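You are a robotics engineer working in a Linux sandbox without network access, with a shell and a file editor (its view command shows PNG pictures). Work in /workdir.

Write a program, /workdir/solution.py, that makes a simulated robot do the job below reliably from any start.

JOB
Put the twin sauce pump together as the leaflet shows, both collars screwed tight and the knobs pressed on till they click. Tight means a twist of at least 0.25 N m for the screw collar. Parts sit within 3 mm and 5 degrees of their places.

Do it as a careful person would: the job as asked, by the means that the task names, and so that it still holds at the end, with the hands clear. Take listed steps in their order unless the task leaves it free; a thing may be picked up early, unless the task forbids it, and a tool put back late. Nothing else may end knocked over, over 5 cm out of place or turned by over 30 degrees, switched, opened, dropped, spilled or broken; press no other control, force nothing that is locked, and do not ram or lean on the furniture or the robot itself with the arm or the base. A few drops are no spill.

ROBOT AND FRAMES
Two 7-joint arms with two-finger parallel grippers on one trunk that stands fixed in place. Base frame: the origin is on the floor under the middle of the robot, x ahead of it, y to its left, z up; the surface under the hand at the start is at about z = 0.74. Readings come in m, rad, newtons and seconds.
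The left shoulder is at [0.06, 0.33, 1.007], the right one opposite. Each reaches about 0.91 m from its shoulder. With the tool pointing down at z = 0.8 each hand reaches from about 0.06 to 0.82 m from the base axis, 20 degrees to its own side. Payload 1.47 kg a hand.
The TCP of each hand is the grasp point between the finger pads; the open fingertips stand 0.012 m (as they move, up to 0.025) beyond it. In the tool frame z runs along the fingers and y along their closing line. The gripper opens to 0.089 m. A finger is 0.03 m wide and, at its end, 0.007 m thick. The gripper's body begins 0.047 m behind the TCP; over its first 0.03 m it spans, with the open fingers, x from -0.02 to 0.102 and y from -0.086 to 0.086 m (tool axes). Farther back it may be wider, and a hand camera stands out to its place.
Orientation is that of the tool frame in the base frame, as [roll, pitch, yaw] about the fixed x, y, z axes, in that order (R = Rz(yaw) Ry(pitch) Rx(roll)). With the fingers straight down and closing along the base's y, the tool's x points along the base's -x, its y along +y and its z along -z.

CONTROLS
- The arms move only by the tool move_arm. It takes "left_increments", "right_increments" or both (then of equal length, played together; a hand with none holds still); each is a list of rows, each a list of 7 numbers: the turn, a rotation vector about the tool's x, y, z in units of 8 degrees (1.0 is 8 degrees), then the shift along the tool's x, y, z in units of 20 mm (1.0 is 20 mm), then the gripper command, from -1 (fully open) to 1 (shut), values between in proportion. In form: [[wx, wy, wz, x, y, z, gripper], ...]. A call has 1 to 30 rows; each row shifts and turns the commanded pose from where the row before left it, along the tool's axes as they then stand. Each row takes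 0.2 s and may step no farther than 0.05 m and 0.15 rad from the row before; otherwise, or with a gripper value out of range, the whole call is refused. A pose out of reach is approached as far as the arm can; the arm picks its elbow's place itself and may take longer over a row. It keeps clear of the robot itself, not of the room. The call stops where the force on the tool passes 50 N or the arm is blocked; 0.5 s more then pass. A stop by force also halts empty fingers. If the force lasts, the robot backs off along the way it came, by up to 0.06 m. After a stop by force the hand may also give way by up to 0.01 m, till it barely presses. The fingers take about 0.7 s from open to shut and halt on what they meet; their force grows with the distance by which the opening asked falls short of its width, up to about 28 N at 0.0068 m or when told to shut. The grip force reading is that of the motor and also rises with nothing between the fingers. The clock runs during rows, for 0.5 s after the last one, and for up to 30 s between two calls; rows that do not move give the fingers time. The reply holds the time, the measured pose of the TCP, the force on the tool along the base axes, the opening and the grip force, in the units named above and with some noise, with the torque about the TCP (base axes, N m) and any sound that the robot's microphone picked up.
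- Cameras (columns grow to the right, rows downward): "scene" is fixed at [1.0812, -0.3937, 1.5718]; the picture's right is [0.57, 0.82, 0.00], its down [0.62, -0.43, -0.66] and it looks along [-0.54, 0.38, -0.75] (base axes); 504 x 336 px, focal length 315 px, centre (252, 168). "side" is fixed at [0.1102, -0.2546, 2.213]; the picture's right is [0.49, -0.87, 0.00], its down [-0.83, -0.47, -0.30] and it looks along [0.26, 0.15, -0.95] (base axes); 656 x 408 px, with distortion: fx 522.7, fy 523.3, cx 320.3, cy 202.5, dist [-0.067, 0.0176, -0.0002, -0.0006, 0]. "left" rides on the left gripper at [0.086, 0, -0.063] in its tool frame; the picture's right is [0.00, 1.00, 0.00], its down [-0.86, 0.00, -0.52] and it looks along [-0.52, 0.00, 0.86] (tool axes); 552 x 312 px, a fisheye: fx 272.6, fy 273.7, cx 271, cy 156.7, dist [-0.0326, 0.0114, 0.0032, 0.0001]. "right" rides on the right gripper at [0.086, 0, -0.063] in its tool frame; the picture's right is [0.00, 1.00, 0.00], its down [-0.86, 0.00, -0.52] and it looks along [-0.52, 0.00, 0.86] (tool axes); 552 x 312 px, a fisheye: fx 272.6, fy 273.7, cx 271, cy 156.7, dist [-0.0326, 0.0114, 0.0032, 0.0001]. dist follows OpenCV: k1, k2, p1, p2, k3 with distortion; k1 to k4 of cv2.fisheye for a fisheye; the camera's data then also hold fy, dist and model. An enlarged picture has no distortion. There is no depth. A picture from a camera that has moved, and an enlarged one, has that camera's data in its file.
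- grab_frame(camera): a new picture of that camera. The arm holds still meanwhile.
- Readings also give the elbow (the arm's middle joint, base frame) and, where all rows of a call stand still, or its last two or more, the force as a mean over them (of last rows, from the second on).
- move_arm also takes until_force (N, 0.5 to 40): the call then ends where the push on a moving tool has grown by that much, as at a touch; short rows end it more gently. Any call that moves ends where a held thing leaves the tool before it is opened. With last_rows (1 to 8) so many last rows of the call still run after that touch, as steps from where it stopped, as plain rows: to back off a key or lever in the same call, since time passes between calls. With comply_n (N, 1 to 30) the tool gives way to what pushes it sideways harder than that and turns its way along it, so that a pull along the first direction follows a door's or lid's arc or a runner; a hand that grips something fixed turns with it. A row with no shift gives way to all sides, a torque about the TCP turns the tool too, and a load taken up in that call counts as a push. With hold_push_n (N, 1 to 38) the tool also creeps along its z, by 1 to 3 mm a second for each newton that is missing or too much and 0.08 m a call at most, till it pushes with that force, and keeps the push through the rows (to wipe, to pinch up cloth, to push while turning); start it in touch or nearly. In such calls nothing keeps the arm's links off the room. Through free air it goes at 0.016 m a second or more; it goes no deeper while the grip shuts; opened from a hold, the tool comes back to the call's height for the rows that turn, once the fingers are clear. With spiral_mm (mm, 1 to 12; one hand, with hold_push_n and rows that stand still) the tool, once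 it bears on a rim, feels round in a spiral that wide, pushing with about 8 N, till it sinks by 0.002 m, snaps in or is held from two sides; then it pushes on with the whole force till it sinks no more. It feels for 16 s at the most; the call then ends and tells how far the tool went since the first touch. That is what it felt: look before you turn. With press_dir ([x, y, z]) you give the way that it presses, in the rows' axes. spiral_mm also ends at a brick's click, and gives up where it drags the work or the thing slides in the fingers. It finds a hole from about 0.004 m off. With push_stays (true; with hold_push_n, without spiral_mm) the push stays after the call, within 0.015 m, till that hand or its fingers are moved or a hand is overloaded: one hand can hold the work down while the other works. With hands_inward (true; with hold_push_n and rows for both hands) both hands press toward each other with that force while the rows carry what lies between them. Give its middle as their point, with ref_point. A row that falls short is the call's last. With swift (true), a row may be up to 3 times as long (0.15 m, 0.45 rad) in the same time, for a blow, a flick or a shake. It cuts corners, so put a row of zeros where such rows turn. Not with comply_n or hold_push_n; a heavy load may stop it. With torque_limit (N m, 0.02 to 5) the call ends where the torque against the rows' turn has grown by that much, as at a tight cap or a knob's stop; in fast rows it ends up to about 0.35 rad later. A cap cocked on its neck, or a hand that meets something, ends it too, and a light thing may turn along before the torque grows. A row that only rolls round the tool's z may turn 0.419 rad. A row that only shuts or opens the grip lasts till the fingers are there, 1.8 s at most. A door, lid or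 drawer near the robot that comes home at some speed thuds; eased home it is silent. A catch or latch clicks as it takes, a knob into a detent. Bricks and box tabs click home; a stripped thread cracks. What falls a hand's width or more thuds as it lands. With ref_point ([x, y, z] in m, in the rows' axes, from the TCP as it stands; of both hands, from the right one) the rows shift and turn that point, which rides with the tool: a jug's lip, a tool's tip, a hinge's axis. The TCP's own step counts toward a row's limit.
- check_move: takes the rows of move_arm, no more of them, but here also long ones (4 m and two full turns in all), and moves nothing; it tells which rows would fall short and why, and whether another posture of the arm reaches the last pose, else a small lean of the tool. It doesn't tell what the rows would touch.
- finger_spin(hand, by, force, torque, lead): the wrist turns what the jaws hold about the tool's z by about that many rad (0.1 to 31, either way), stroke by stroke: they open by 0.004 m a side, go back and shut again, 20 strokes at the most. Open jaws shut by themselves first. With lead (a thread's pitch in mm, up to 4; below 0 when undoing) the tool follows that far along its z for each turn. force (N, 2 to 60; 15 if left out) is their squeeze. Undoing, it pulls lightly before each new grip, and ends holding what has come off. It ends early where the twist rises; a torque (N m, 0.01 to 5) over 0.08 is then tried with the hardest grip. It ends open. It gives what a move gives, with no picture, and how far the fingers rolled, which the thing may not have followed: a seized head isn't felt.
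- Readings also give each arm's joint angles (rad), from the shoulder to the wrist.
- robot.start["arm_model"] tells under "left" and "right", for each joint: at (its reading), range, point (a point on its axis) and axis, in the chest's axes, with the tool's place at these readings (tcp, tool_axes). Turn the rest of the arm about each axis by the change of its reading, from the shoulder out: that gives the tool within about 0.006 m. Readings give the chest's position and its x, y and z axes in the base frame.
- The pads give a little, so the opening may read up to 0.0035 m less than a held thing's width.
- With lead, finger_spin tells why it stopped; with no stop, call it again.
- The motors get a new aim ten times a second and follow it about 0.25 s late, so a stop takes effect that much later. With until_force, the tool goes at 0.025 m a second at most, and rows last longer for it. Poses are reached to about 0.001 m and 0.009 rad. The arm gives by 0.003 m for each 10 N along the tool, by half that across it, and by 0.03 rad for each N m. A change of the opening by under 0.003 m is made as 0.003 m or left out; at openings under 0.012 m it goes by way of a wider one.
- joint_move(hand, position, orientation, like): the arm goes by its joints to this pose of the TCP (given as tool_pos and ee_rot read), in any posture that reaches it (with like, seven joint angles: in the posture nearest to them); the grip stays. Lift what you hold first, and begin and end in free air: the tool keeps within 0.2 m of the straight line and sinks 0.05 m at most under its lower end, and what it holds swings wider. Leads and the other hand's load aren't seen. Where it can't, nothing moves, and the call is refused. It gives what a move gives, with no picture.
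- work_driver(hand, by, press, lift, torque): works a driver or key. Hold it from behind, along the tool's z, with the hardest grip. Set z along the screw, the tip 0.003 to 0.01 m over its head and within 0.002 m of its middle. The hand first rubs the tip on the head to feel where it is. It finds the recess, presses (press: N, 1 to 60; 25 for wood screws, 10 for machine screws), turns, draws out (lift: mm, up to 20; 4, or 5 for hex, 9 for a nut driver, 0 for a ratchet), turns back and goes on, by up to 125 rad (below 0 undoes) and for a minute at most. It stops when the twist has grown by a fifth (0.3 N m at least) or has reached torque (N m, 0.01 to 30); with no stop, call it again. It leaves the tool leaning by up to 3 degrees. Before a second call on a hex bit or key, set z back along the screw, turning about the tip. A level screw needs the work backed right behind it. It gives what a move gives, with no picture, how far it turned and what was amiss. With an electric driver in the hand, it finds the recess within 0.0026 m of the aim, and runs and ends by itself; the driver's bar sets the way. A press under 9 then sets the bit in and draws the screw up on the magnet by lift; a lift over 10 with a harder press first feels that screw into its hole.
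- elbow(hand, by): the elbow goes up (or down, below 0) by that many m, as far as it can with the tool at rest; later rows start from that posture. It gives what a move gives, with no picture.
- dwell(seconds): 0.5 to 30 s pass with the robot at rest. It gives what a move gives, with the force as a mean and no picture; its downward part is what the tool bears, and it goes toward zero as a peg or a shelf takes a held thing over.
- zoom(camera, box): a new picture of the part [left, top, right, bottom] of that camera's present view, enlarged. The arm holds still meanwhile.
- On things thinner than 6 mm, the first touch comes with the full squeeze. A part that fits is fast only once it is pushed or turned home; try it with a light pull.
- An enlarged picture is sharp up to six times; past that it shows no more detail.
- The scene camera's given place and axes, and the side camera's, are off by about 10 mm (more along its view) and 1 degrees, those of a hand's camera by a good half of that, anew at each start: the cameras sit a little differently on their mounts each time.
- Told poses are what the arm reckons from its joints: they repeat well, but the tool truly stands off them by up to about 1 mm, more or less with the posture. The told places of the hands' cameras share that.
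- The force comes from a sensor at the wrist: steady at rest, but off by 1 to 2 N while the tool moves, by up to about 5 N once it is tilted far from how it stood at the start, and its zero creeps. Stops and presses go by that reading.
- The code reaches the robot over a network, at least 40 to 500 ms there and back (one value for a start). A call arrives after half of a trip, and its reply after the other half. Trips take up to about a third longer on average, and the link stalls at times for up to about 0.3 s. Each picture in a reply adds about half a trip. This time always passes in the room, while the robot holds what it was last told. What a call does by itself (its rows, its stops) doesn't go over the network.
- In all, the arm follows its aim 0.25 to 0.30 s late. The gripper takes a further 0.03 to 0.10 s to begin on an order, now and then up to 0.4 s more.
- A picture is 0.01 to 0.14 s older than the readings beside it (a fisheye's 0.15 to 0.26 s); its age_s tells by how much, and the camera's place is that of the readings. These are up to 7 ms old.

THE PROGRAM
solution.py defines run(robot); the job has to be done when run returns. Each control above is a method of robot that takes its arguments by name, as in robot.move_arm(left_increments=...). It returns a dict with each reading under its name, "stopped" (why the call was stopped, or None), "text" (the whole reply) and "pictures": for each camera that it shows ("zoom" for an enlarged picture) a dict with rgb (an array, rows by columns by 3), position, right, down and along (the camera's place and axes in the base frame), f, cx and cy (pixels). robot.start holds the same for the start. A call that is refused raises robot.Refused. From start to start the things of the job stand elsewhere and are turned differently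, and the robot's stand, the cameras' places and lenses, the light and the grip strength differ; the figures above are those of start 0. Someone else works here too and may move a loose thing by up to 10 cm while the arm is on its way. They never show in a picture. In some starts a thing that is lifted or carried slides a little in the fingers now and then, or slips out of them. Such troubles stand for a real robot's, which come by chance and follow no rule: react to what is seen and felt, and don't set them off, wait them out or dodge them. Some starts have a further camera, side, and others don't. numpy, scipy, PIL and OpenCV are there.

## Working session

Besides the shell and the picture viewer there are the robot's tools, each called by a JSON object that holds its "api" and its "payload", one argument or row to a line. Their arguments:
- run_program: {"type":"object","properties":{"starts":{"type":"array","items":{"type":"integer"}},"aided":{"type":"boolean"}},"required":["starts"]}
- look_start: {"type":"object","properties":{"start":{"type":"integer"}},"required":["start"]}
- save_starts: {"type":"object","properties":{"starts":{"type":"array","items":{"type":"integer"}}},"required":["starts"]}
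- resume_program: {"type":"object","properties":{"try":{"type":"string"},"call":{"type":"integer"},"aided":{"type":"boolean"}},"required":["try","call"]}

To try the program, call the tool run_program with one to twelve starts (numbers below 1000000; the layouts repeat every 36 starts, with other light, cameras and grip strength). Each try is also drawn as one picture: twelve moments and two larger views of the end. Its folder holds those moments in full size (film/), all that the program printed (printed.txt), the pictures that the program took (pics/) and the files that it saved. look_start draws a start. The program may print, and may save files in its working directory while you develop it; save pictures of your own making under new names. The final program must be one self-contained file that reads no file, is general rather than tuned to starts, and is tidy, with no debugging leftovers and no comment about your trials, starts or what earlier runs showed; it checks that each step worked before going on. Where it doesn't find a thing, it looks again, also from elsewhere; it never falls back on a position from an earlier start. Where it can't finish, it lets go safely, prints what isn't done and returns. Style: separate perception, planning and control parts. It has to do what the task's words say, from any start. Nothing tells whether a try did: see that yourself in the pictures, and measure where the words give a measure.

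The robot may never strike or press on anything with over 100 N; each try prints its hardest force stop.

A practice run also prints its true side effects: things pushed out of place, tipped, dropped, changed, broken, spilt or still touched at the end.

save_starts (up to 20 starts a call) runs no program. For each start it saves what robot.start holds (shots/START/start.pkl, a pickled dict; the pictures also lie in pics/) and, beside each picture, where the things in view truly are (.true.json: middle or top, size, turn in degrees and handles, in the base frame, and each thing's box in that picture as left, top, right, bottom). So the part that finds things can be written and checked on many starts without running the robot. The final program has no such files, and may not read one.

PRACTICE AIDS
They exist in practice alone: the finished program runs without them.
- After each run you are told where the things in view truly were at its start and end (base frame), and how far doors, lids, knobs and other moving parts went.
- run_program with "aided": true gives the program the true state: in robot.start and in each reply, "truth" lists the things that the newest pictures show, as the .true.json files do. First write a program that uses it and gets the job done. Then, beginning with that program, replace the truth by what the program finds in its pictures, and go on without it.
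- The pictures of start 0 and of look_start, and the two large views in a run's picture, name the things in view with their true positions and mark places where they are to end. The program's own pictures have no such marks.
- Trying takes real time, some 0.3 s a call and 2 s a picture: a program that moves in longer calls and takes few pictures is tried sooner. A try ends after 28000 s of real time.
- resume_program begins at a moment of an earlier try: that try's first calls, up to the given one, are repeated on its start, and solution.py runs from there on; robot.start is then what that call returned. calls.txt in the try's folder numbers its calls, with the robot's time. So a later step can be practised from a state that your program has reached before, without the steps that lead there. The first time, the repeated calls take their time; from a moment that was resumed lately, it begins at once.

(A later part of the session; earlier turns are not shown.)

View /workdir/v/ends_zoom_031.png

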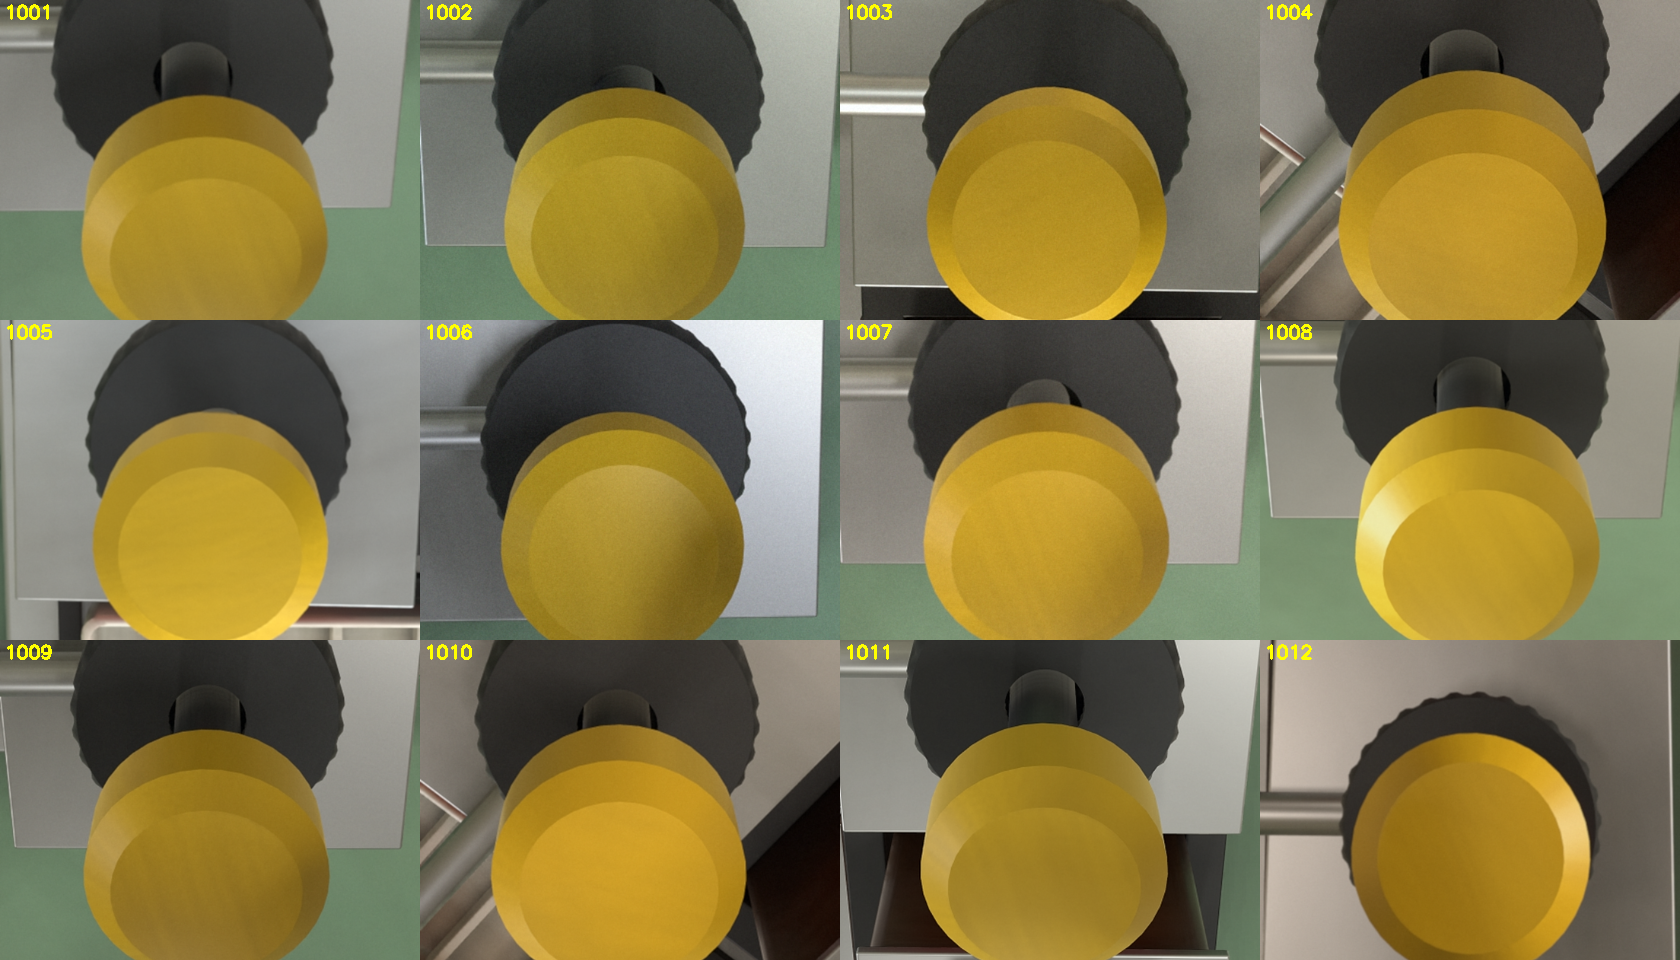

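View /workdir/v/ends_scene_031.png

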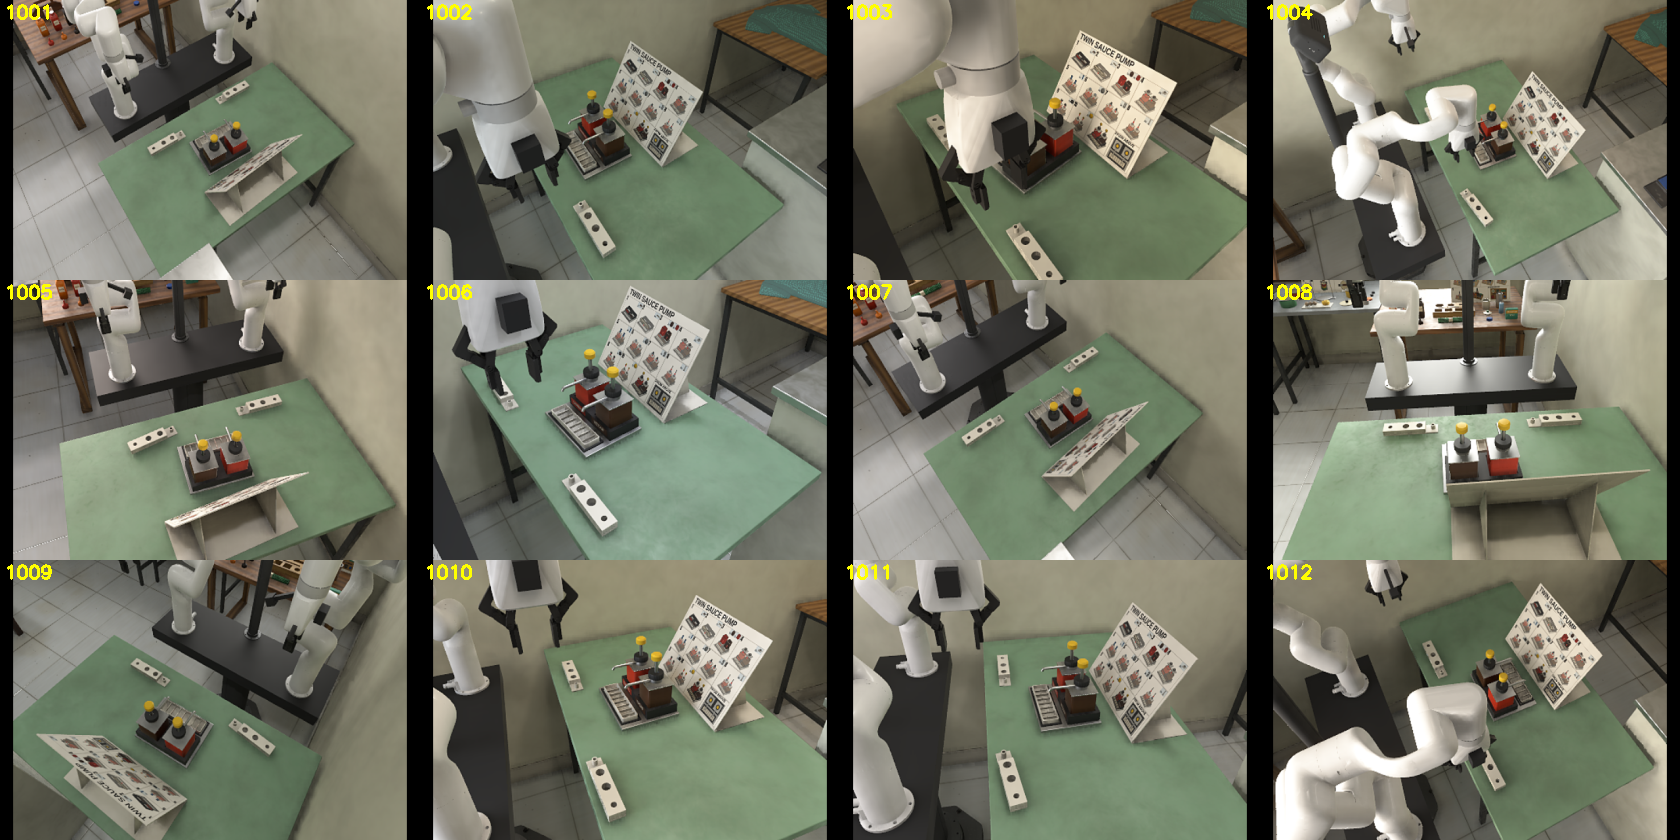

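{"api": "run_program", "payload": {
  "starts": [1013,1014,1015,1016,1017,1018,1019,1020,1021,1022,1023,1024]
}}

```text
start 1013: the program ran to its end; ended at 1082 s after 560 calls; force stops 0; side effects: none; picture: runs/032_start1013/film.png
truly, at the start (base frame, m): pump stand middle [0.627, -0.078, 0.762], turned -95.0 degrees; drip tray middle [0.441, -0.092, 0.749], turned -90.0 degrees; red tub middle [0.616, -0.333, 0.787], turned 107.0 degrees; spout lid middle [0.682, 0.303, 0.756], turned 90.0 degrees; pump barrel middle [0.467, 0.384, 0.794], turned 8.0 degrees; valve ball middle [0.435, 0.129, 0.768], turned -84.0 degrees; spring middle [0.707, 0.122, 0.758], turned -40.0 degrees; plunger middle [0.719, 0.204, 0.777], turned -69.0 degrees; brown tub middle [0.576, 0.152, 0.787], turned -158.0 degrees; spout lid middle [0.666, -0.511, 0.756], turned 177.0 degrees; pump barrel middle [0.527, -0.449, 0.794], turned -94.0 degrees; valve ball middle [0.409, -0.268, 0.768], turned -84.0 degrees; spring middle [0.379, -0.217, 0.758], turned 72.0 degrees; plunger middle [0.777, -0.396, 0.777], turned 22.0 degrees; screw collar middle [0.545, 0.388, 0.748], turned 5.0 degrees; push knob middle [0.518, 0.276, 0.749], turned -18.0 degrees
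truly, at the end (base frame, m): pump stand middle [0.627, -0.078, 0.762], turned -95.0 degrees; drip tray middle [0.564, -0.072, 0.761], turned 85.0 degrees; red tub middle [0.674, -0.023, 0.799], turned -5.0 degrees; spout lid middle [0.641, -0.02, 0.857], turned -96.0 degrees; pump barrel middle [0.673, -0.024, 0.823], turned -126.0 degrees; valve ball middle [0.674, -0.024, 0.812], turned 62.0 degrees; spring middle [0.674, -0.023, 0.839], turned -94.0 degrees; plunger middle [0.673, -0.024, 0.894], turned -136.0 degrees; brown tub middle [0.665, -0.142, 0.799], turned 175.0 degrees; spout lid middle [0.633, -0.139, 0.857], turned -96.0 degrees; pump barrel middle [0.665, -0.142, 0.823], turned -139.0 degrees; valve ball middle [0.665, -0.142, 0.812], turned -96.0 degrees; spring middle [0.666, -0.142, 0.839], turned -22.0 degrees; plunger middle [0.665, -0.143, 0.894], turned 62.0 degrees; screw collar middle [0.673, -0.024, 0.871], turned -90.0 degrees; push knob middle [0.673, -0.024, 0.932], turned -15.0 degrees
Trouble: the lid is not where it was
A collar bears a twist of 0.40 N m.
A collar bears a twist of 0.33 N m.
The pump is put together.

start 1014: the program ran to its end; ended at 1056 s after 561 calls; force stops 0; side effects: none; picture: runs/032_start1014/film.png
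truly, at the start (base frame, m): pump stand middle [0.54, 0.005, 0.762], turned -90.0 degrees; drip tray middle [0.372, 0.026, 0.749], turned -95.0 degrees; red tub middle [0.645, -0.221, 0.787], turned -174.0 degrees; spout lid middle [0.794, 0.413, 0.756], turned 107.0 degrees; pump barrel middle [0.404, 0.392, 0.794], turned 141.0 degrees; valve ball middle [0.352, 0.253, 0.768], turned -96.0 degrees; spring middle [0.556, 0.329, 0.758], turned -35.0 degrees; plunger middle [0.4, 0.195, 0.777], turned 149.0 degrees; brown tub middle [0.633, 0.213, 0.787], turned -16.0 degrees; spout lid middle [0.704, -0.349, 0.756], turned -99.0 degrees; pump barrel middle [0.331, -0.206, 0.794], turned -98.0 degrees; valve ball middle [0.385, -0.166, 0.768], turned -90.0 degrees; spring middle [0.548, -0.153, 0.758], turned -101.0 degrees; plunger middle [0.496, -0.281, 0.777], turned 71.0 degrees; screw collar middle [0.529, 0.221, 0.748], turned -20.0 degrees; push knob middle [0.66, 0.372, 0.749], turned -169.0 degrees
truly, at the end (base frame, m): pump stand middle [0.54, 0.005, 0.762], turned -90.0 degrees; drip tray middle [0.477, 0.005, 0.761], turned 90.0 degrees; red tub middle [0.582, 0.065, 0.799], turned 89.0 degrees; spout lid middle [0.55, 0.067, 0.857], turned -91.0 degrees; pump barrel middle [0.582, 0.066, 0.823], turned 70.0 degrees; valve ball middle [0.582, -0.055, 0.812], turned -162.0 degrees; spring middle [0.582, 0.067, 0.839], turned -69.0 degrees; plunger middle [0.582, 0.067, 0.894], turned 104.0 degrees; brown tub middle [0.583, -0.055, 0.799], turned -1.0 degrees; spout lid middle [0.55, -0.055, 0.857], turned -91.0 degrees; pump barrel middle [0.583, -0.055, 0.823], turned -180.0 degrees; valve ball middle [0.582, 0.066, 0.812], turned -91.0 degrees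; spring middle [0.582, -0.055, 0.839], turned 67.0 degrees; plunger middle [0.582, -0.055, 0.894], turned 0.0 degrees; screw collar middle [0.583, 0.066, 0.871], turned -80.0 degrees; push knob middle [0.582, 0.067, 0.932], turned 28.0 degrees
Trouble: the brown tub is not where it was
A collar bears a twist of 0.31 N m.
A collar bears a twist of 0.38 N m.
The pump is put together.

start 1015: the program ran to its end; ended at 1094 s after 578 calls; force stops 0; side effects: none; picture: runs/032_start1015/film.png
truly, at the start (base frame, m): pump stand middle [0.579, 0.027, 0.762], turned -91.0 degrees; drip tray middle [0.399, 0.052, 0.749], turned -99.0 degrees; red tub middle [0.671, -0.175, 0.787], turned -157.0 degrees; spout lid middle [0.524, 0.437, 0.756], turned -121.0 degrees; pump barrel middle [0.391, 0.454, 0.794], turned 73.0 degrees; valve ball middle [0.379, 0.202, 0.768], turned -90.0 degrees; spring middle [0.453, 0.256, 0.758], turned -6.0 degrees; plunger middle [0.556, 0.329, 0.777], turned -110.0 degrees; brown tub middle [0.729, 0.295, 0.787], turned -9.0 degrees; spout lid middle [0.699, -0.401, 0.756], turned 85.0 degrees; pump barrel middle [0.466, -0.172, 0.794], turned -64.0 degrees; valve ball middle [0.402, -0.123, 0.768], turned -92.0 degrees; spring middle [0.326, -0.075, 0.758], turned 5.0 degrees; plunger middle [0.341, -0.338, 0.777], turned -66.0 degrees; screw collar middle [0.52, 0.22, 0.748], turned 72.0 degrees; push knob middle [0.665, 0.428, 0.749], turned 44.0 degrees
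truly, at the end (base frame, m): pump stand middle [0.579, 0.027, 0.762], turned -91.0 degrees; drip tray middle [0.516, 0.028, 0.761], turned 89.0 degrees; red tub middle [0.624, 0.086, 0.799], turned 179.0 degrees; spout lid middle [0.592, 0.087, 0.857], turned -91.0 degrees; pump barrel middle [0.619, -0.034, 0.823], turned -58.0 degrees; valve ball middle [0.626, 0.087, 0.812], turned 89.0 degrees; spring middle [0.626, 0.086, 0.839], turned 20.0 degrees; plunger middle [0.625, 0.087, 0.894], turned -171.0 degrees; brown tub middle [0.62, -0.034, 0.799], turned -2.0 degrees; spout lid middle [0.587, -0.033, 0.857], turned -92.0 degrees; pump barrel middle [0.625, 0.086, 0.823], turned -160.0 degrees; valve ball middle [0.62, -0.035, 0.812], turned -92.0 degrees; spring middle [0.62, -0.034, 0.839], turned -102.0 degrees; plunger middle [0.619, -0.035, 0.894], turned -117.0 degrees; screw collar middle [0.624, 0.087, 0.871], turned 12.0 degrees; push knob middle [0.625, 0.087, 0.932], turned -87.0 degrees
Trouble: the brown tub is not where it was
Trouble: the fingers do not hold the spring
A collar bears a twist of 0.36 N m.
A collar bears a twist of 0.36 N m.
The pump is put together.

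start 1016: the program ran to its end; ended at 1101 s after 504 calls; force stops 0; side effects: none; picture: runs/032_start1016/film.png
truly, at the start (base frame, m): pump stand middle [0.543, -0.011, 0.762], turned -94.0 degrees; drip tray middle [0.364, -0.062, 0.749], turned 83.0 degrees; red tub middle [0.561, -0.404, 0.787], turned -165.0 degrees; spout lid middle [0.502, 0.359, 0.756], turned 152.0 degrees; pump barrel middle [0.669, 0.413, 0.794], turned 81.0 degrees; valve ball middle [0.385, 0.161, 0.768], turned -90.0 degrees; spring middle [0.351, 0.081, 0.758], turned 34.0 degrees; plunger middle [0.516, 0.159, 0.777], turned -24.0 degrees; brown tub middle [0.599, 0.207, 0.787], turned -94.0 degrees; spout lid middle [0.744, -0.387, 0.756], turned -12.0 degrees; pump barrel middle [0.593, -0.249, 0.794], turned -177.0 degrees; valve ball middle [0.385, -0.215, 0.768], turned -90.0 degrees; spring middle [0.444, -0.258, 0.758], turned -100.0 degrees; plunger middle [0.46, -0.213, 0.777], turned 138.0 degrees; screw collar middle [0.757, 0.27, 0.748], turned 178.0 degrees; push knob middle [0.372, 0.409, 0.749], turned 90.0 degrees
truly, at the end (base frame, m): pump stand middle [0.543, -0.011, 0.762], turned -94.0 degrees; drip tray middle [0.479, -0.006, 0.761], turned -94.0 degrees; red tub middle [0.589, 0.046, 0.799], turned 86.0 degrees; spout lid middle [0.557, 0.05, 0.857], turned -94.0 degrees; pump barrel middle [0.589, 0.047, 0.823], turned 65.0 degrees; valve ball middle [0.583, -0.072, 0.812], turned 65.0 degrees; spring middle [0.59, 0.048, 0.839], turned -51.0 degrees; plunger middle [0.589, 0.048, 0.894], turned -69.0 degrees; brown tub middle [0.582, -0.073, 0.799], turned -93.0 degrees; spout lid middle [0.55, -0.07, 0.857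], turned -95.0 degrees; pump barrel middle [0.583, -0.073, 0.823], turned 113.0 degrees; valve ball middle [0.589, 0.048, 0.812], turned -93.0 degrees; spring middle [0.583, -0.072, 0.839], turned -118.0 degrees; plunger middle [0.582, -0.073, 0.894], turned 51.0 degrees; screw collar middle [0.59, 0.047, 0.871], turned -165.0 degrees; push knob middle [0.589, 0.048, 0.932], turned 26.0 degrees
A collar bears a twist of 0.38 N m.
A collar bears a twist of 0.35 N m.
The pump is put together.

start 1017: the program ran to its end; ended at 1037 s after 521 calls; force stops 0; side effects: none; picture: runs/032_start1017/film.png
truly, at the start (base frame, m): pump stand middle [0.656, 0.049, 0.762], turned -88.0 degrees; drip tray middle [0.493, 0.026, 0.749], turned -90.0 degrees; red tub middle [0.692, -0.19, 0.787], turned 88.0 degrees; spout lid middle [0.799, 0.467, 0.756], turned -159.0 degrees; pump barrel middle [0.459, 0.356, 0.794], turned 32.0 degrees; valve ball middle [0.501, 0.274, 0.768], turned -86.0 degrees; spring middle [0.427, 0.02, 0.758], turned 103.0 degrees; plunger middle [0.521, 0.215, 0.777], turned 103.0 degrees; brown tub middle [0.638, 0.471, 0.787], turned 61.0 degrees; spout lid middle [0.761, -0.382, 0.756], turned -24.0 degrees; pump barrel middle [0.587, -0.375, 0.794], turned 41.0 degrees; valve ball middle [0.468, -0.136, 0.768], turned -86.0 degrees; spring middle [0.616, -0.457, 0.758], turned -41.0 degrees; plunger middle [0.567, -0.141, 0.777], turned 167.0 degrees; screw collar middle [0.76, 0.244, 0.748], turned -5.0 degrees; push knob middle [0.58, 0.331, 0.749], turned -28.0 degrees
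truly, at the end (base frame, m): pump stand middle [0.656, 0.049, 0.762], turned -88.0 degrees; drip tray middle [0.593, 0.047, 0.761], turned 92.0 degrees; red tub middle [0.697, 0.111, 0.799], turned -179.0 degrees; spout lid middle [0.664, 0.11, 0.857], turned -88.0 degrees; pump barrel middle [0.697, 0.112, 0.823], turned -134.0 degrees; valve ball middle [0.698, 0.112, 0.812], turned 49.0 degrees; spring middle [0.697, 0.111, 0.839], turned -32.0 degrees; plunger middle [0.697, 0.111, 0.894], turned -5.0 degrees; brown tub middle [0.702, -0.009, 0.799], turned -89.0 degrees; spout lid middle [0.669, -0.01, 0.857], turned -89.0 degrees; pump barrel middle [0.701, -0.009, 0.823], turned -60.0 degrees; valve ball middle [0.702, -0.01, 0.812], turned -107.0 degrees; spring middle [0.701, -0.009, 0.839], turned -119.0 degrees; plunger middle [0.701, -0.01, 0.894], turned 58.0 degrees; screw collar middle [0.697, 0.111, 0.871], turned -2.0 degrees; push knob middle [0.697, 0.111, 0.932], turned -145.0 degrees
A collar bears a twist of 0.37 N m.
A collar bears a twist of 0.41 N m.
The pump is put together.

start 1018: the program ran to its end; ended at 939 s after 506 calls; force stops 0; side effects: none; picture: runs/032_start1018/film.png
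truly, at the start (base frame, m): pump stand middle [0.629, -0.081, 0.762], turned -87.0 degrees; drip tray middle [0.457, -0.126, 0.749], turned 101.0 degrees; red tub middle [0.657, -0.276, 0.787], turned -179.0 degrees; spout lid middle [0.787, 0.299, 0.756], turned -34.0 degrees; pump barrel middle [0.566, 0.331, 0.794], turned -94.0 degrees; valve ball middle [0.411, 0.026, 0.768], turned -94.0 degrees; spring middle [0.474, 0.268, 0.758], turned 28.0 degrees; plunger middle [0.556, 0.228, 0.777], turned 128.0 degrees; brown tub middle [0.71, 0.125, 0.787], turned 141.0 degrees; spout lid middle [0.636, -0.379, 0.756], turned -90.0 degrees; pump barrel middle [0.444, -0.499, 0.794], turned -63.0 degrees; valve ball middle [0.429, -0.268, 0.768], turned -88.0 degrees; spring middle [0.499, -0.262, 0.758], turned -104.0 degrees; plunger middle [0.398, -0.387, 0.777], turned 138.0 degrees; screw collar middle [0.6, 0.162, 0.748], turned 173.0 degrees; push knob middle [0.491, 0.149, 0.749], turned -102.0 degrees
truly, at the end (base frame, m): pump stand middle [0.629, -0.081, 0.762], turned -87.0 degrees; drip tray middle [0.566, -0.084, 0.761], turned -87.0 degrees; red tub middle [0.668, -0.018, 0.799], turned -178.0 degrees; spout lid middle [0.635, -0.019, 0.857], turned -88.0 degrees; pump barrel middle [0.669, -0.018, 0.823], turned 142.0 degrees; valve ball middle [0.674, -0.139, 0.812], turned 92.0 degrees; spring middle [0.669, -0.018, 0.839], turned -149.0 degrees; plunger middle [0.673, -0.138, 0.894], turned 148.0 degrees; brown tub middle [0.675, -0.138, 0.799], turned -178.0 degrees; spout lid middle [0.642, -0.14, 0.857], turned -87.0 degrees; pump barrel middle [0.674, -0.139, 0.823], turned -105.0 degrees; valve ball middle [0.669, -0.019, 0.812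], turned -91.0 degrees; spring middle [0.674, -0.138, 0.839], turned -163.0 degrees; plunger middle [0.668, -0.018, 0.894], turned 61.0 degrees; screw collar middle [0.668, -0.018, 0.871], turned -155.0 degrees; push knob middle [0.668, -0.018, 0.932], turned 131.0 degrees
A collar bears a twist of 0.36 N m.
A collar bears a twist of 0.44 N m.
The pump is put together.

start 1019: the program ran to its end; ended at 964 s after 518 calls; force stops 0; side effects: none; picture: runs/032_start1019/film.png
truly, at the start (base frame, m): pump stand middle [0.625, -0.094, 0.762], turned -90.0 degrees; drip tray middle [0.416, -0.12, 0.749], turned -86.0 degrees; red tub middle [0.698, -0.29, 0.787], turned 86.0 degrees; spout lid middle [0.75, 0.335, 0.756], turned -117.0 degrees; pump barrel middle [0.44, 0.166, 0.794], turned 18.0 degrees; valve ball middle [0.4, 0.123, 0.768], turned -91.0 degrees; spring middle [0.543, 0.08, 0.758], turned -76.0 degrees; plunger middle [0.545, 0.25, 0.777], turned -106.0 degrees; brown tub middle [0.678, 0.179, 0.787], turned -86.0 degrees; spout lid middle [0.688, -0.459, 0.756], turned -12.0 degrees; pump barrel middle [0.486, -0.279, 0.794], turned -121.0 degrees; valve ball middle [0.435, -0.265, 0.768], turned -90.0 degrees; spring middle [0.59, -0.401, 0.758], turned 145.0 degrees; plunger middle [0.488, -0.339, 0.777], turned 80.0 degrees; screw collar middle [0.451, 0.057, 0.748], turned -68.0 degrees; push knob middle [0.726, 0.066, 0.749], turned -95.0 degrees
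truly, at the end (base frame, m): pump stand middle [0.625, -0.094, 0.762], turned -90.0 degrees; drip tray middle [0.562, -0.095, 0.761], turned 90.0 degrees; red tub middle [0.667, -0.035, 0.799], turned 90.0 degrees; spout lid middle [0.635, -0.035, 0.857], turned -90.0 degrees; pump barrel middle [0.668, -0.035, 0.823], turned -102.0 degrees; valve ball middle [0.668, -0.154, 0.812], turned 145.0 degrees; spring middle [0.668, -0.153, 0.839], turned -150.0 degrees; plunger middle [0.668, -0.035, 0.894], turned -76.0 degrees; brown tub middle [0.668, -0.154, 0.799], turned 179.0 degrees; spout lid middle [0.636, -0.154, 0.857], turned -90.0 degrees; pump barrel middle [0.668, -0.154, 0.823], turned 178.0 degrees; valve ball middle [0.669, -0.035, 0.812], turned -129.0 degrees; spring middle [0.668, -0.034, 0.839], turned 79.0 degrees; plunger middle [0.667, -0.154, 0.894], turned 18.0 degrees; screw collar middle [0.668, -0.154, 0.871], turned -167.0 degrees; push knob middle [0.668, -0.035, 0.932], turned -25.0 degrees
A collar bears a twist of 0.39 N m.
A collar bears a twist of 0.34 N m.
The pump is put together.

start 1020: the program ran to its end; ended at 1177 s after 509 calls; force stops 0; side effects: none; picture: runs/032_start1020/film.png
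truly, at the start (base frame, m): pump stand middle [0.646, -0.063, 0.762], turned 89.0 degrees; drip tray middle [0.483, -0.021, 0.749], turned -88.0 degrees; red tub middle [0.681, -0.324, 0.787], turned 4.0 degrees; spout lid middle [0.606, 0.358, 0.756], turned 141.0 degrees; pump barrel middle [0.576, 0.207, 0.794], turned -90.0 degrees; valve ball middle [0.411, 0.109, 0.768], turned -89.0 degrees; spring middle [0.559, 0.124, 0.758], turned 4.0 degrees; plunger middle [0.479, 0.295, 0.777], turned 33.0 degrees; brown tub middle [0.67, 0.138, 0.787], turned -90.0 degrees; spout lid middle [0.61, -0.509, 0.756], turned 45.0 degrees; pump barrel middle [0.469, -0.494, 0.794], turned 56.0 degrees; valve ball middle [0.429, -0.227, 0.768], turned -95.0 degrees; spring middle [0.839, -0.374, 0.758], turned -147.0 degrees; plunger middle [0.581, -0.273, 0.777], turned -47.0 degrees; screw collar middle [0.497, 0.195, 0.748], turned 38.0 degrees; push knob middle [0.748, 0.226, 0.749], turned -155.0 degrees
truly, at the end (base frame, m): pump stand middle [0.646, -0.063, 0.762], turned 89.0 degrees; drip tray middle [0.71, -0.064, 0.761], turned 89.0 degrees; red tub middle [0.603, -0.122, 0.799], turned -93.0 degrees; spout lid middle [0.639, -0.005, 0.857], turned 88.0 degrees; pump barrel middle [0.607, -0.003, 0.823], turned 52.0 degrees; valve ball middle [0.603, -0.121, 0.812], turned -93.0 degrees; spring middle [0.604, -0.121, 0.839], turned 78.0 degrees; plunger middle [0.607, -0.003, 0.894], turned 140.0 degrees; brown tub middle [0.607, -0.004, 0.799], turned -91.0 degrees; spout lid middle [0.636, -0.123, 0.857], turned 88.0 degrees; pump barrel middle [0.603, -0.122, 0.823], turned -163.0 degrees; valve ball middle [0.608, -0.004, 0.812], turned 87.0 degrees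; spring middle [0.607, -0.004, 0.839], turned -69.0 degrees; plunger middle [0.603, -0.121, 0.894], turned 60.0 degrees; screw collar middle [0.607, -0.004, 0.871], turned 28.0 degrees; push knob middle [0.607, -0.003, 0.932], turned 54.0 degrees
A collar bears a twist of 0.40 N m.
A collar bears a twist of 0.32 N m.
The pump is put together.

start 1021: the program ran to its end; ended at 953 s after 521 calls; force stops 0; side effects: none; picture: runs/032_start1021/film.png
truly, at the start (base frame, m): pump stand middle [0.632, -0.029, 0.762], turned -90.0 degrees; drip tray middle [0.47, -0.041, 0.749], turned -84.0 degrees; red tub middle [0.634, -0.227, 0.787], turned 66.0 degrees; spout lid middle [0.61, 0.38, 0.756], turned 16.0 degrees; pump barrel middle [0.435, 0.114, 0.794], turned -131.0 degrees; valve ball middle [0.434, 0.184, 0.768], turned -84.0 degrees; spring middle [0.503, 0.351, 0.758], turned -121.0 degrees; plunger middle [0.725, 0.332, 0.777], turned 78.0 degrees; brown tub middle [0.662, 0.188, 0.787], turned 168.0 degrees; spout lid middle [0.726, -0.436, 0.756], turned -12.0 degrees; pump barrel middle [0.585, -0.418, 0.794], turned -136.0 degrees; valve ball middle [0.444, -0.193, 0.768], turned -86.0 degrees; spring middle [0.435, -0.482, 0.758], turned 15.0 degrees; plunger middle [0.395, -0.329, 0.777], turned 60.0 degrees; screw collar middle [0.566, 0.16, 0.748], turned 75.0 degrees; push knob middle [0.568, 0.251, 0.749], turned 51.0 degrees
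truly, at the end (base frame, m): pump stand middle [0.632, -0.029, 0.762], turned -90.0 degrees; drip tray middle [0.568, -0.029, 0.761], turned 90.0 degrees; red tub middle [0.674, 0.03, 0.799], turned -180.0 degrees; spout lid middle [0.642, 0.03, 0.857], turned -91.0 degrees; pump barrel middle [0.676, -0.088, 0.823], turned 107.0 degrees; valve ball middle [0.677, -0.087, 0.812], turned -141.0 degrees; spring middle [0.674, 0.029, 0.839], turned 98.0 degrees; plunger middle [0.674, 0.029, 0.894], turned -23.0 degrees; brown tub middle [0.676, -0.089, 0.799], turned 90.0 degrees; spout lid middle [0.644, -0.088, 0.857], turned -90.0 degrees; pump barrel middle [0.675, 0.029, 0.823], turned 145.0 degrees; valve ball middle [0.675, 0.029, 0.812], turned -31.0 degrees; spring middle [0.676, -0.087, 0.839], turned -29.0 degrees; plunger middle [0.676, -0.088, 0.894], turned 1.0 degrees; screw collar middle [0.674, 0.03, 0.871], turned -24.0 degrees; push knob middle [0.674, 0.029, 0.932], turned -88.0 degrees
A collar bears a twist of 0.35 N m.
A collar bears a twist of 0.43 N m.
The pump is put together.

start 1022: the program ran to its end; ended at 997 s after 524 calls; force stops 0; side effects: none; picture: runs/032_start1022/film.png
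truly, at the start (base frame, m): pump stand middle [0.62, 0.038, 0.762], turned -176.0 degrees; drip tray middle [0.44, -0.027, 0.749], turned -90.0 degrees; red tub middle [0.691, -0.284, 0.787], turned 15.0 degrees; spout lid middle [0.69, 0.413, 0.756], turned -173.0 degrees; pump barrel middle [0.58, 0.223, 0.794], turned -144.0 degrees; valve ball middle [0.404, 0.146, 0.768], turned -91.0 degrees; spring middle [0.409, 0.099, 0.758], turned -21.0 degrees; plunger middle [0.486, 0.227, 0.777], turned -132.0 degrees; brown tub middle [0.814, 0.256, 0.787], turned -176.0 degrees; spout lid middle [0.718, -0.459, 0.756], turned -16.0 degrees; pump barrel middle [0.54, -0.448, 0.794], turned 24.0 degrees; valve ball middle [0.418, -0.261, 0.768], turned -75.0 degrees; spring middle [0.525, -0.31, 0.758], turned 86.0 degrees; plunger middle [0.457, -0.169, 0.777], turned 146.0 degrees; screw collar middle [0.557, 0.314, 0.748], turned 128.0 degrees; push knob middle [0.46, 0.408, 0.749], turned 180.0 degrees
truly, at the end (base frame, m): pump stand middle [0.62, 0.038, 0.762], turned -176.0 degrees; drip tray middle [0.616, 0.101, 0.761], turned 4.0 degrees; red tub middle [0.683, -0.001, 0.799], turned 3.0 degrees; spout lid middle [0.682, 0.031, 0.857], turned -177.0 degrees; pump barrel middle [0.564, -0.009, 0.823], turned 72.0 degrees; valve ball middle [0.684, -0.002, 0.812], turned 163.0 degrees; spring middle [0.684, -0.002, 0.839], turned -167.0 degrees; plunger middle [0.563, -0.009, 0.894], turned 88.0 degrees; brown tub middle [0.563, -0.008, 0.799], turned -177.0 degrees; spout lid middle [0.561, 0.024, 0.857], turned -177.0 degrees; pump barrel middle [0.684, -0.003, 0.823], turned -108.0 degrees; valve ball middle [0.564, -0.009, 0.812], turned -178.0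 degrees; spring middle [0.564, -0.01, 0.839], turned -76.0 degrees; plunger middle [0.684, -0.002, 0.894], turned -12.0 degrees; screw collar middle [0.563, -0.009, 0.871], turned -28.0 degrees; push knob middle [0.684, -0.002, 0.932], turned 53.0 degrees
A collar bears a twist of 0.42 N m.
A collar bears a twist of 0.37 N m.
The pump is put together.

start 1023: the program ran to its end; ended at 1174 s after 575 calls; force stops 0; side effects: none; picture: runs/032_start1023/film.png
truly, at the start (base frame, m): pump stand middle [0.661, -0.078, 0.762], turned -96.0 degrees; drip tray middle [0.479, -0.088, 0.749], turned -98.0 degrees; red tub middle [0.851, -0.406, 0.787], turned 44.0 degrees; spout lid middle [0.753, 0.271, 0.756], turned -86.0 degrees; pump barrel middle [0.596, 0.259, 0.794], turned 48.0 degrees; valve ball middle [0.467, 0.098, 0.768], turned -87.0 degrees; spring middle [0.667, 0.356, 0.758], turned 72.0 degrees; plunger middle [0.534, 0.151, 0.777], turned -54.0 degrees; brown tub middle [0.685, 0.15, 0.787], turned 13.0 degrees; spout lid middle [0.681, -0.524, 0.756], turned -88.0 degrees; pump barrel middle [0.522, -0.495, 0.794], turned 173.0 degrees; valve ball middle [0.496, -0.258, 0.768], turned -85.0 degrees; spring middle [0.664, -0.42, 0.758], turned 2.0 degrees; plunger middle [0.868, -0.312, 0.777], turned 98.0 degrees; screw collar middle [0.59, 0.113, 0.748], turned -90.0 degrees; push knob middle [0.486, 0.351, 0.749], turned 96.0 degrees
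truly, at the end (base frame, m): pump stand middle [0.661, -0.078, 0.762], turned -96.0 degrees; drip tray middle [0.597, -0.071, 0.761], turned 84.0 degrees; red tub middle [0.71, -0.023, 0.799], turned 82.0 degrees; spout lid middle [0.677, -0.02, 0.857], turned -97.0 degrees; pump barrel middle [0.71, -0.024, 0.823], turned -106.0 degrees; valve ball middle [0.698, -0.142, 0.812], turned -28.0 degrees; spring middle [0.71, -0.025, 0.839], turned -47.0 degrees; plunger middle [0.698, -0.143, 0.894], turned -98.0 degrees; brown tub middle [0.697, -0.143, 0.799], turned -6.0 degrees; spout lid middle [0.665, -0.138, 0.857], turned -97.0 degrees; pump barrel middle [0.698, -0.142, 0.823], turned 81.0 degrees; valve ball middle [0.71, -0.024, 0.812], turned -123.0 degrees; spring middle [0.698, -0.143, 0.839], turned -74.0 degrees; plunger middle [0.709, -0.024, 0.894], turned 148.0 degrees; screw collar middle [0.698, -0.143, 0.871], turned -144.0 degrees; push knob middle [0.709, -0.024, 0.932], turned -92.0 degrees
Trouble: a free move was stopped: stopped in row 12 (left hand): the held thing left the tool; the commanded pose is now the measured one
A collar bears a twist of 0.51 N m.
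A collar bears a twist of 0.30 N m.
The pump is put together.

start 1024: the program ran to its end; ended at 1009 s after 503 calls; force stops 0; side effects: none; picture: runs/032_start1024/film.png
truly, at the start (base frame, m): pump stand middle [0.518, -0.027, 0.762], turned -90.0 degrees; drip tray middle [0.355, -0.002, 0.749], turned -94.0 degrees; red tub middle [0.594, -0.228, 0.787], turned 21.0 degrees; spout lid middle [0.488, 0.318, 0.756], turned -75.0 degrees; pump barrel middle [0.283, 0.146, 0.794], turned -116.0 degrees; valve ball middle [0.335, 0.161, 0.768], turned -90.0 degrees; spring middle [0.273, 0.219, 0.758], turned -110.0 degrees; plunger middle [0.528, 0.145, 0.777], turned -164.0 degrees; brown tub middle [0.699, 0.292, 0.787], turned -31.0 degrees; spout lid middle [0.602, -0.41, 0.756], turned -42.0 degrees; pump barrel middle [0.358, -0.457, 0.794], turned 9.0 degrees; valve ball middle [0.328, -0.195, 0.768], turned -90.0 degrees; spring middle [0.342, -0.407, 0.758], turned 115.0 degrees; plunger middle [0.486, -0.358, 0.777], turned -8.0 degrees; screw collar middle [0.347, 0.419, 0.748], turned 17.0 degrees; push knob middle [0.454, 0.21, 0.749], turned -146.0 degrees
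truly, at the end (base frame, m): pump stand middle [0.518, -0.027, 0.762], turned -90.0 degrees; drip tray middle [0.454, -0.028, 0.761], turned 90.0 degrees; red tub middle [0.561, 0.032, 0.799], turned -90.0 degrees; spout lid middle [0.527, 0.033, 0.857], turned -91.0 degrees; pump barrel middle [0.56, -0.088, 0.823], turned -164.0 degrees; valve ball middle [0.56, -0.088, 0.812], turned 89.0 degrees; spring middle [0.559, -0.088, 0.839], turned -114.0 degrees; plunger middle [0.559, -0.088, 0.894], turned 104.0 degrees; brown tub middle [0.56, -0.088, 0.799], turned 0.0 degrees; spout lid middle [0.527, -0.088, 0.857], turned -91.0 degrees; pump barrel middle [0.561, 0.031, 0.823], turned -30.0 degrees; valve ball middle [0.56, 0.031, 0.812], turned -90.0 degrees; spring middle [0.561, 0.031, 0.839], turned 97.0 degrees; plunger middle [0.56, 0.031, 0.894], turned -72.0 degrees; screw collar middle [0.56, -0.089, 0.871], turned -83.0 degrees; push knob middle [0.559, -0.088, 0.932], turned 124.0 degrees
A collar bears a twist of 0.36 N m.
A collar bears a twist of 0.31 N m.
The pump is put together.
```

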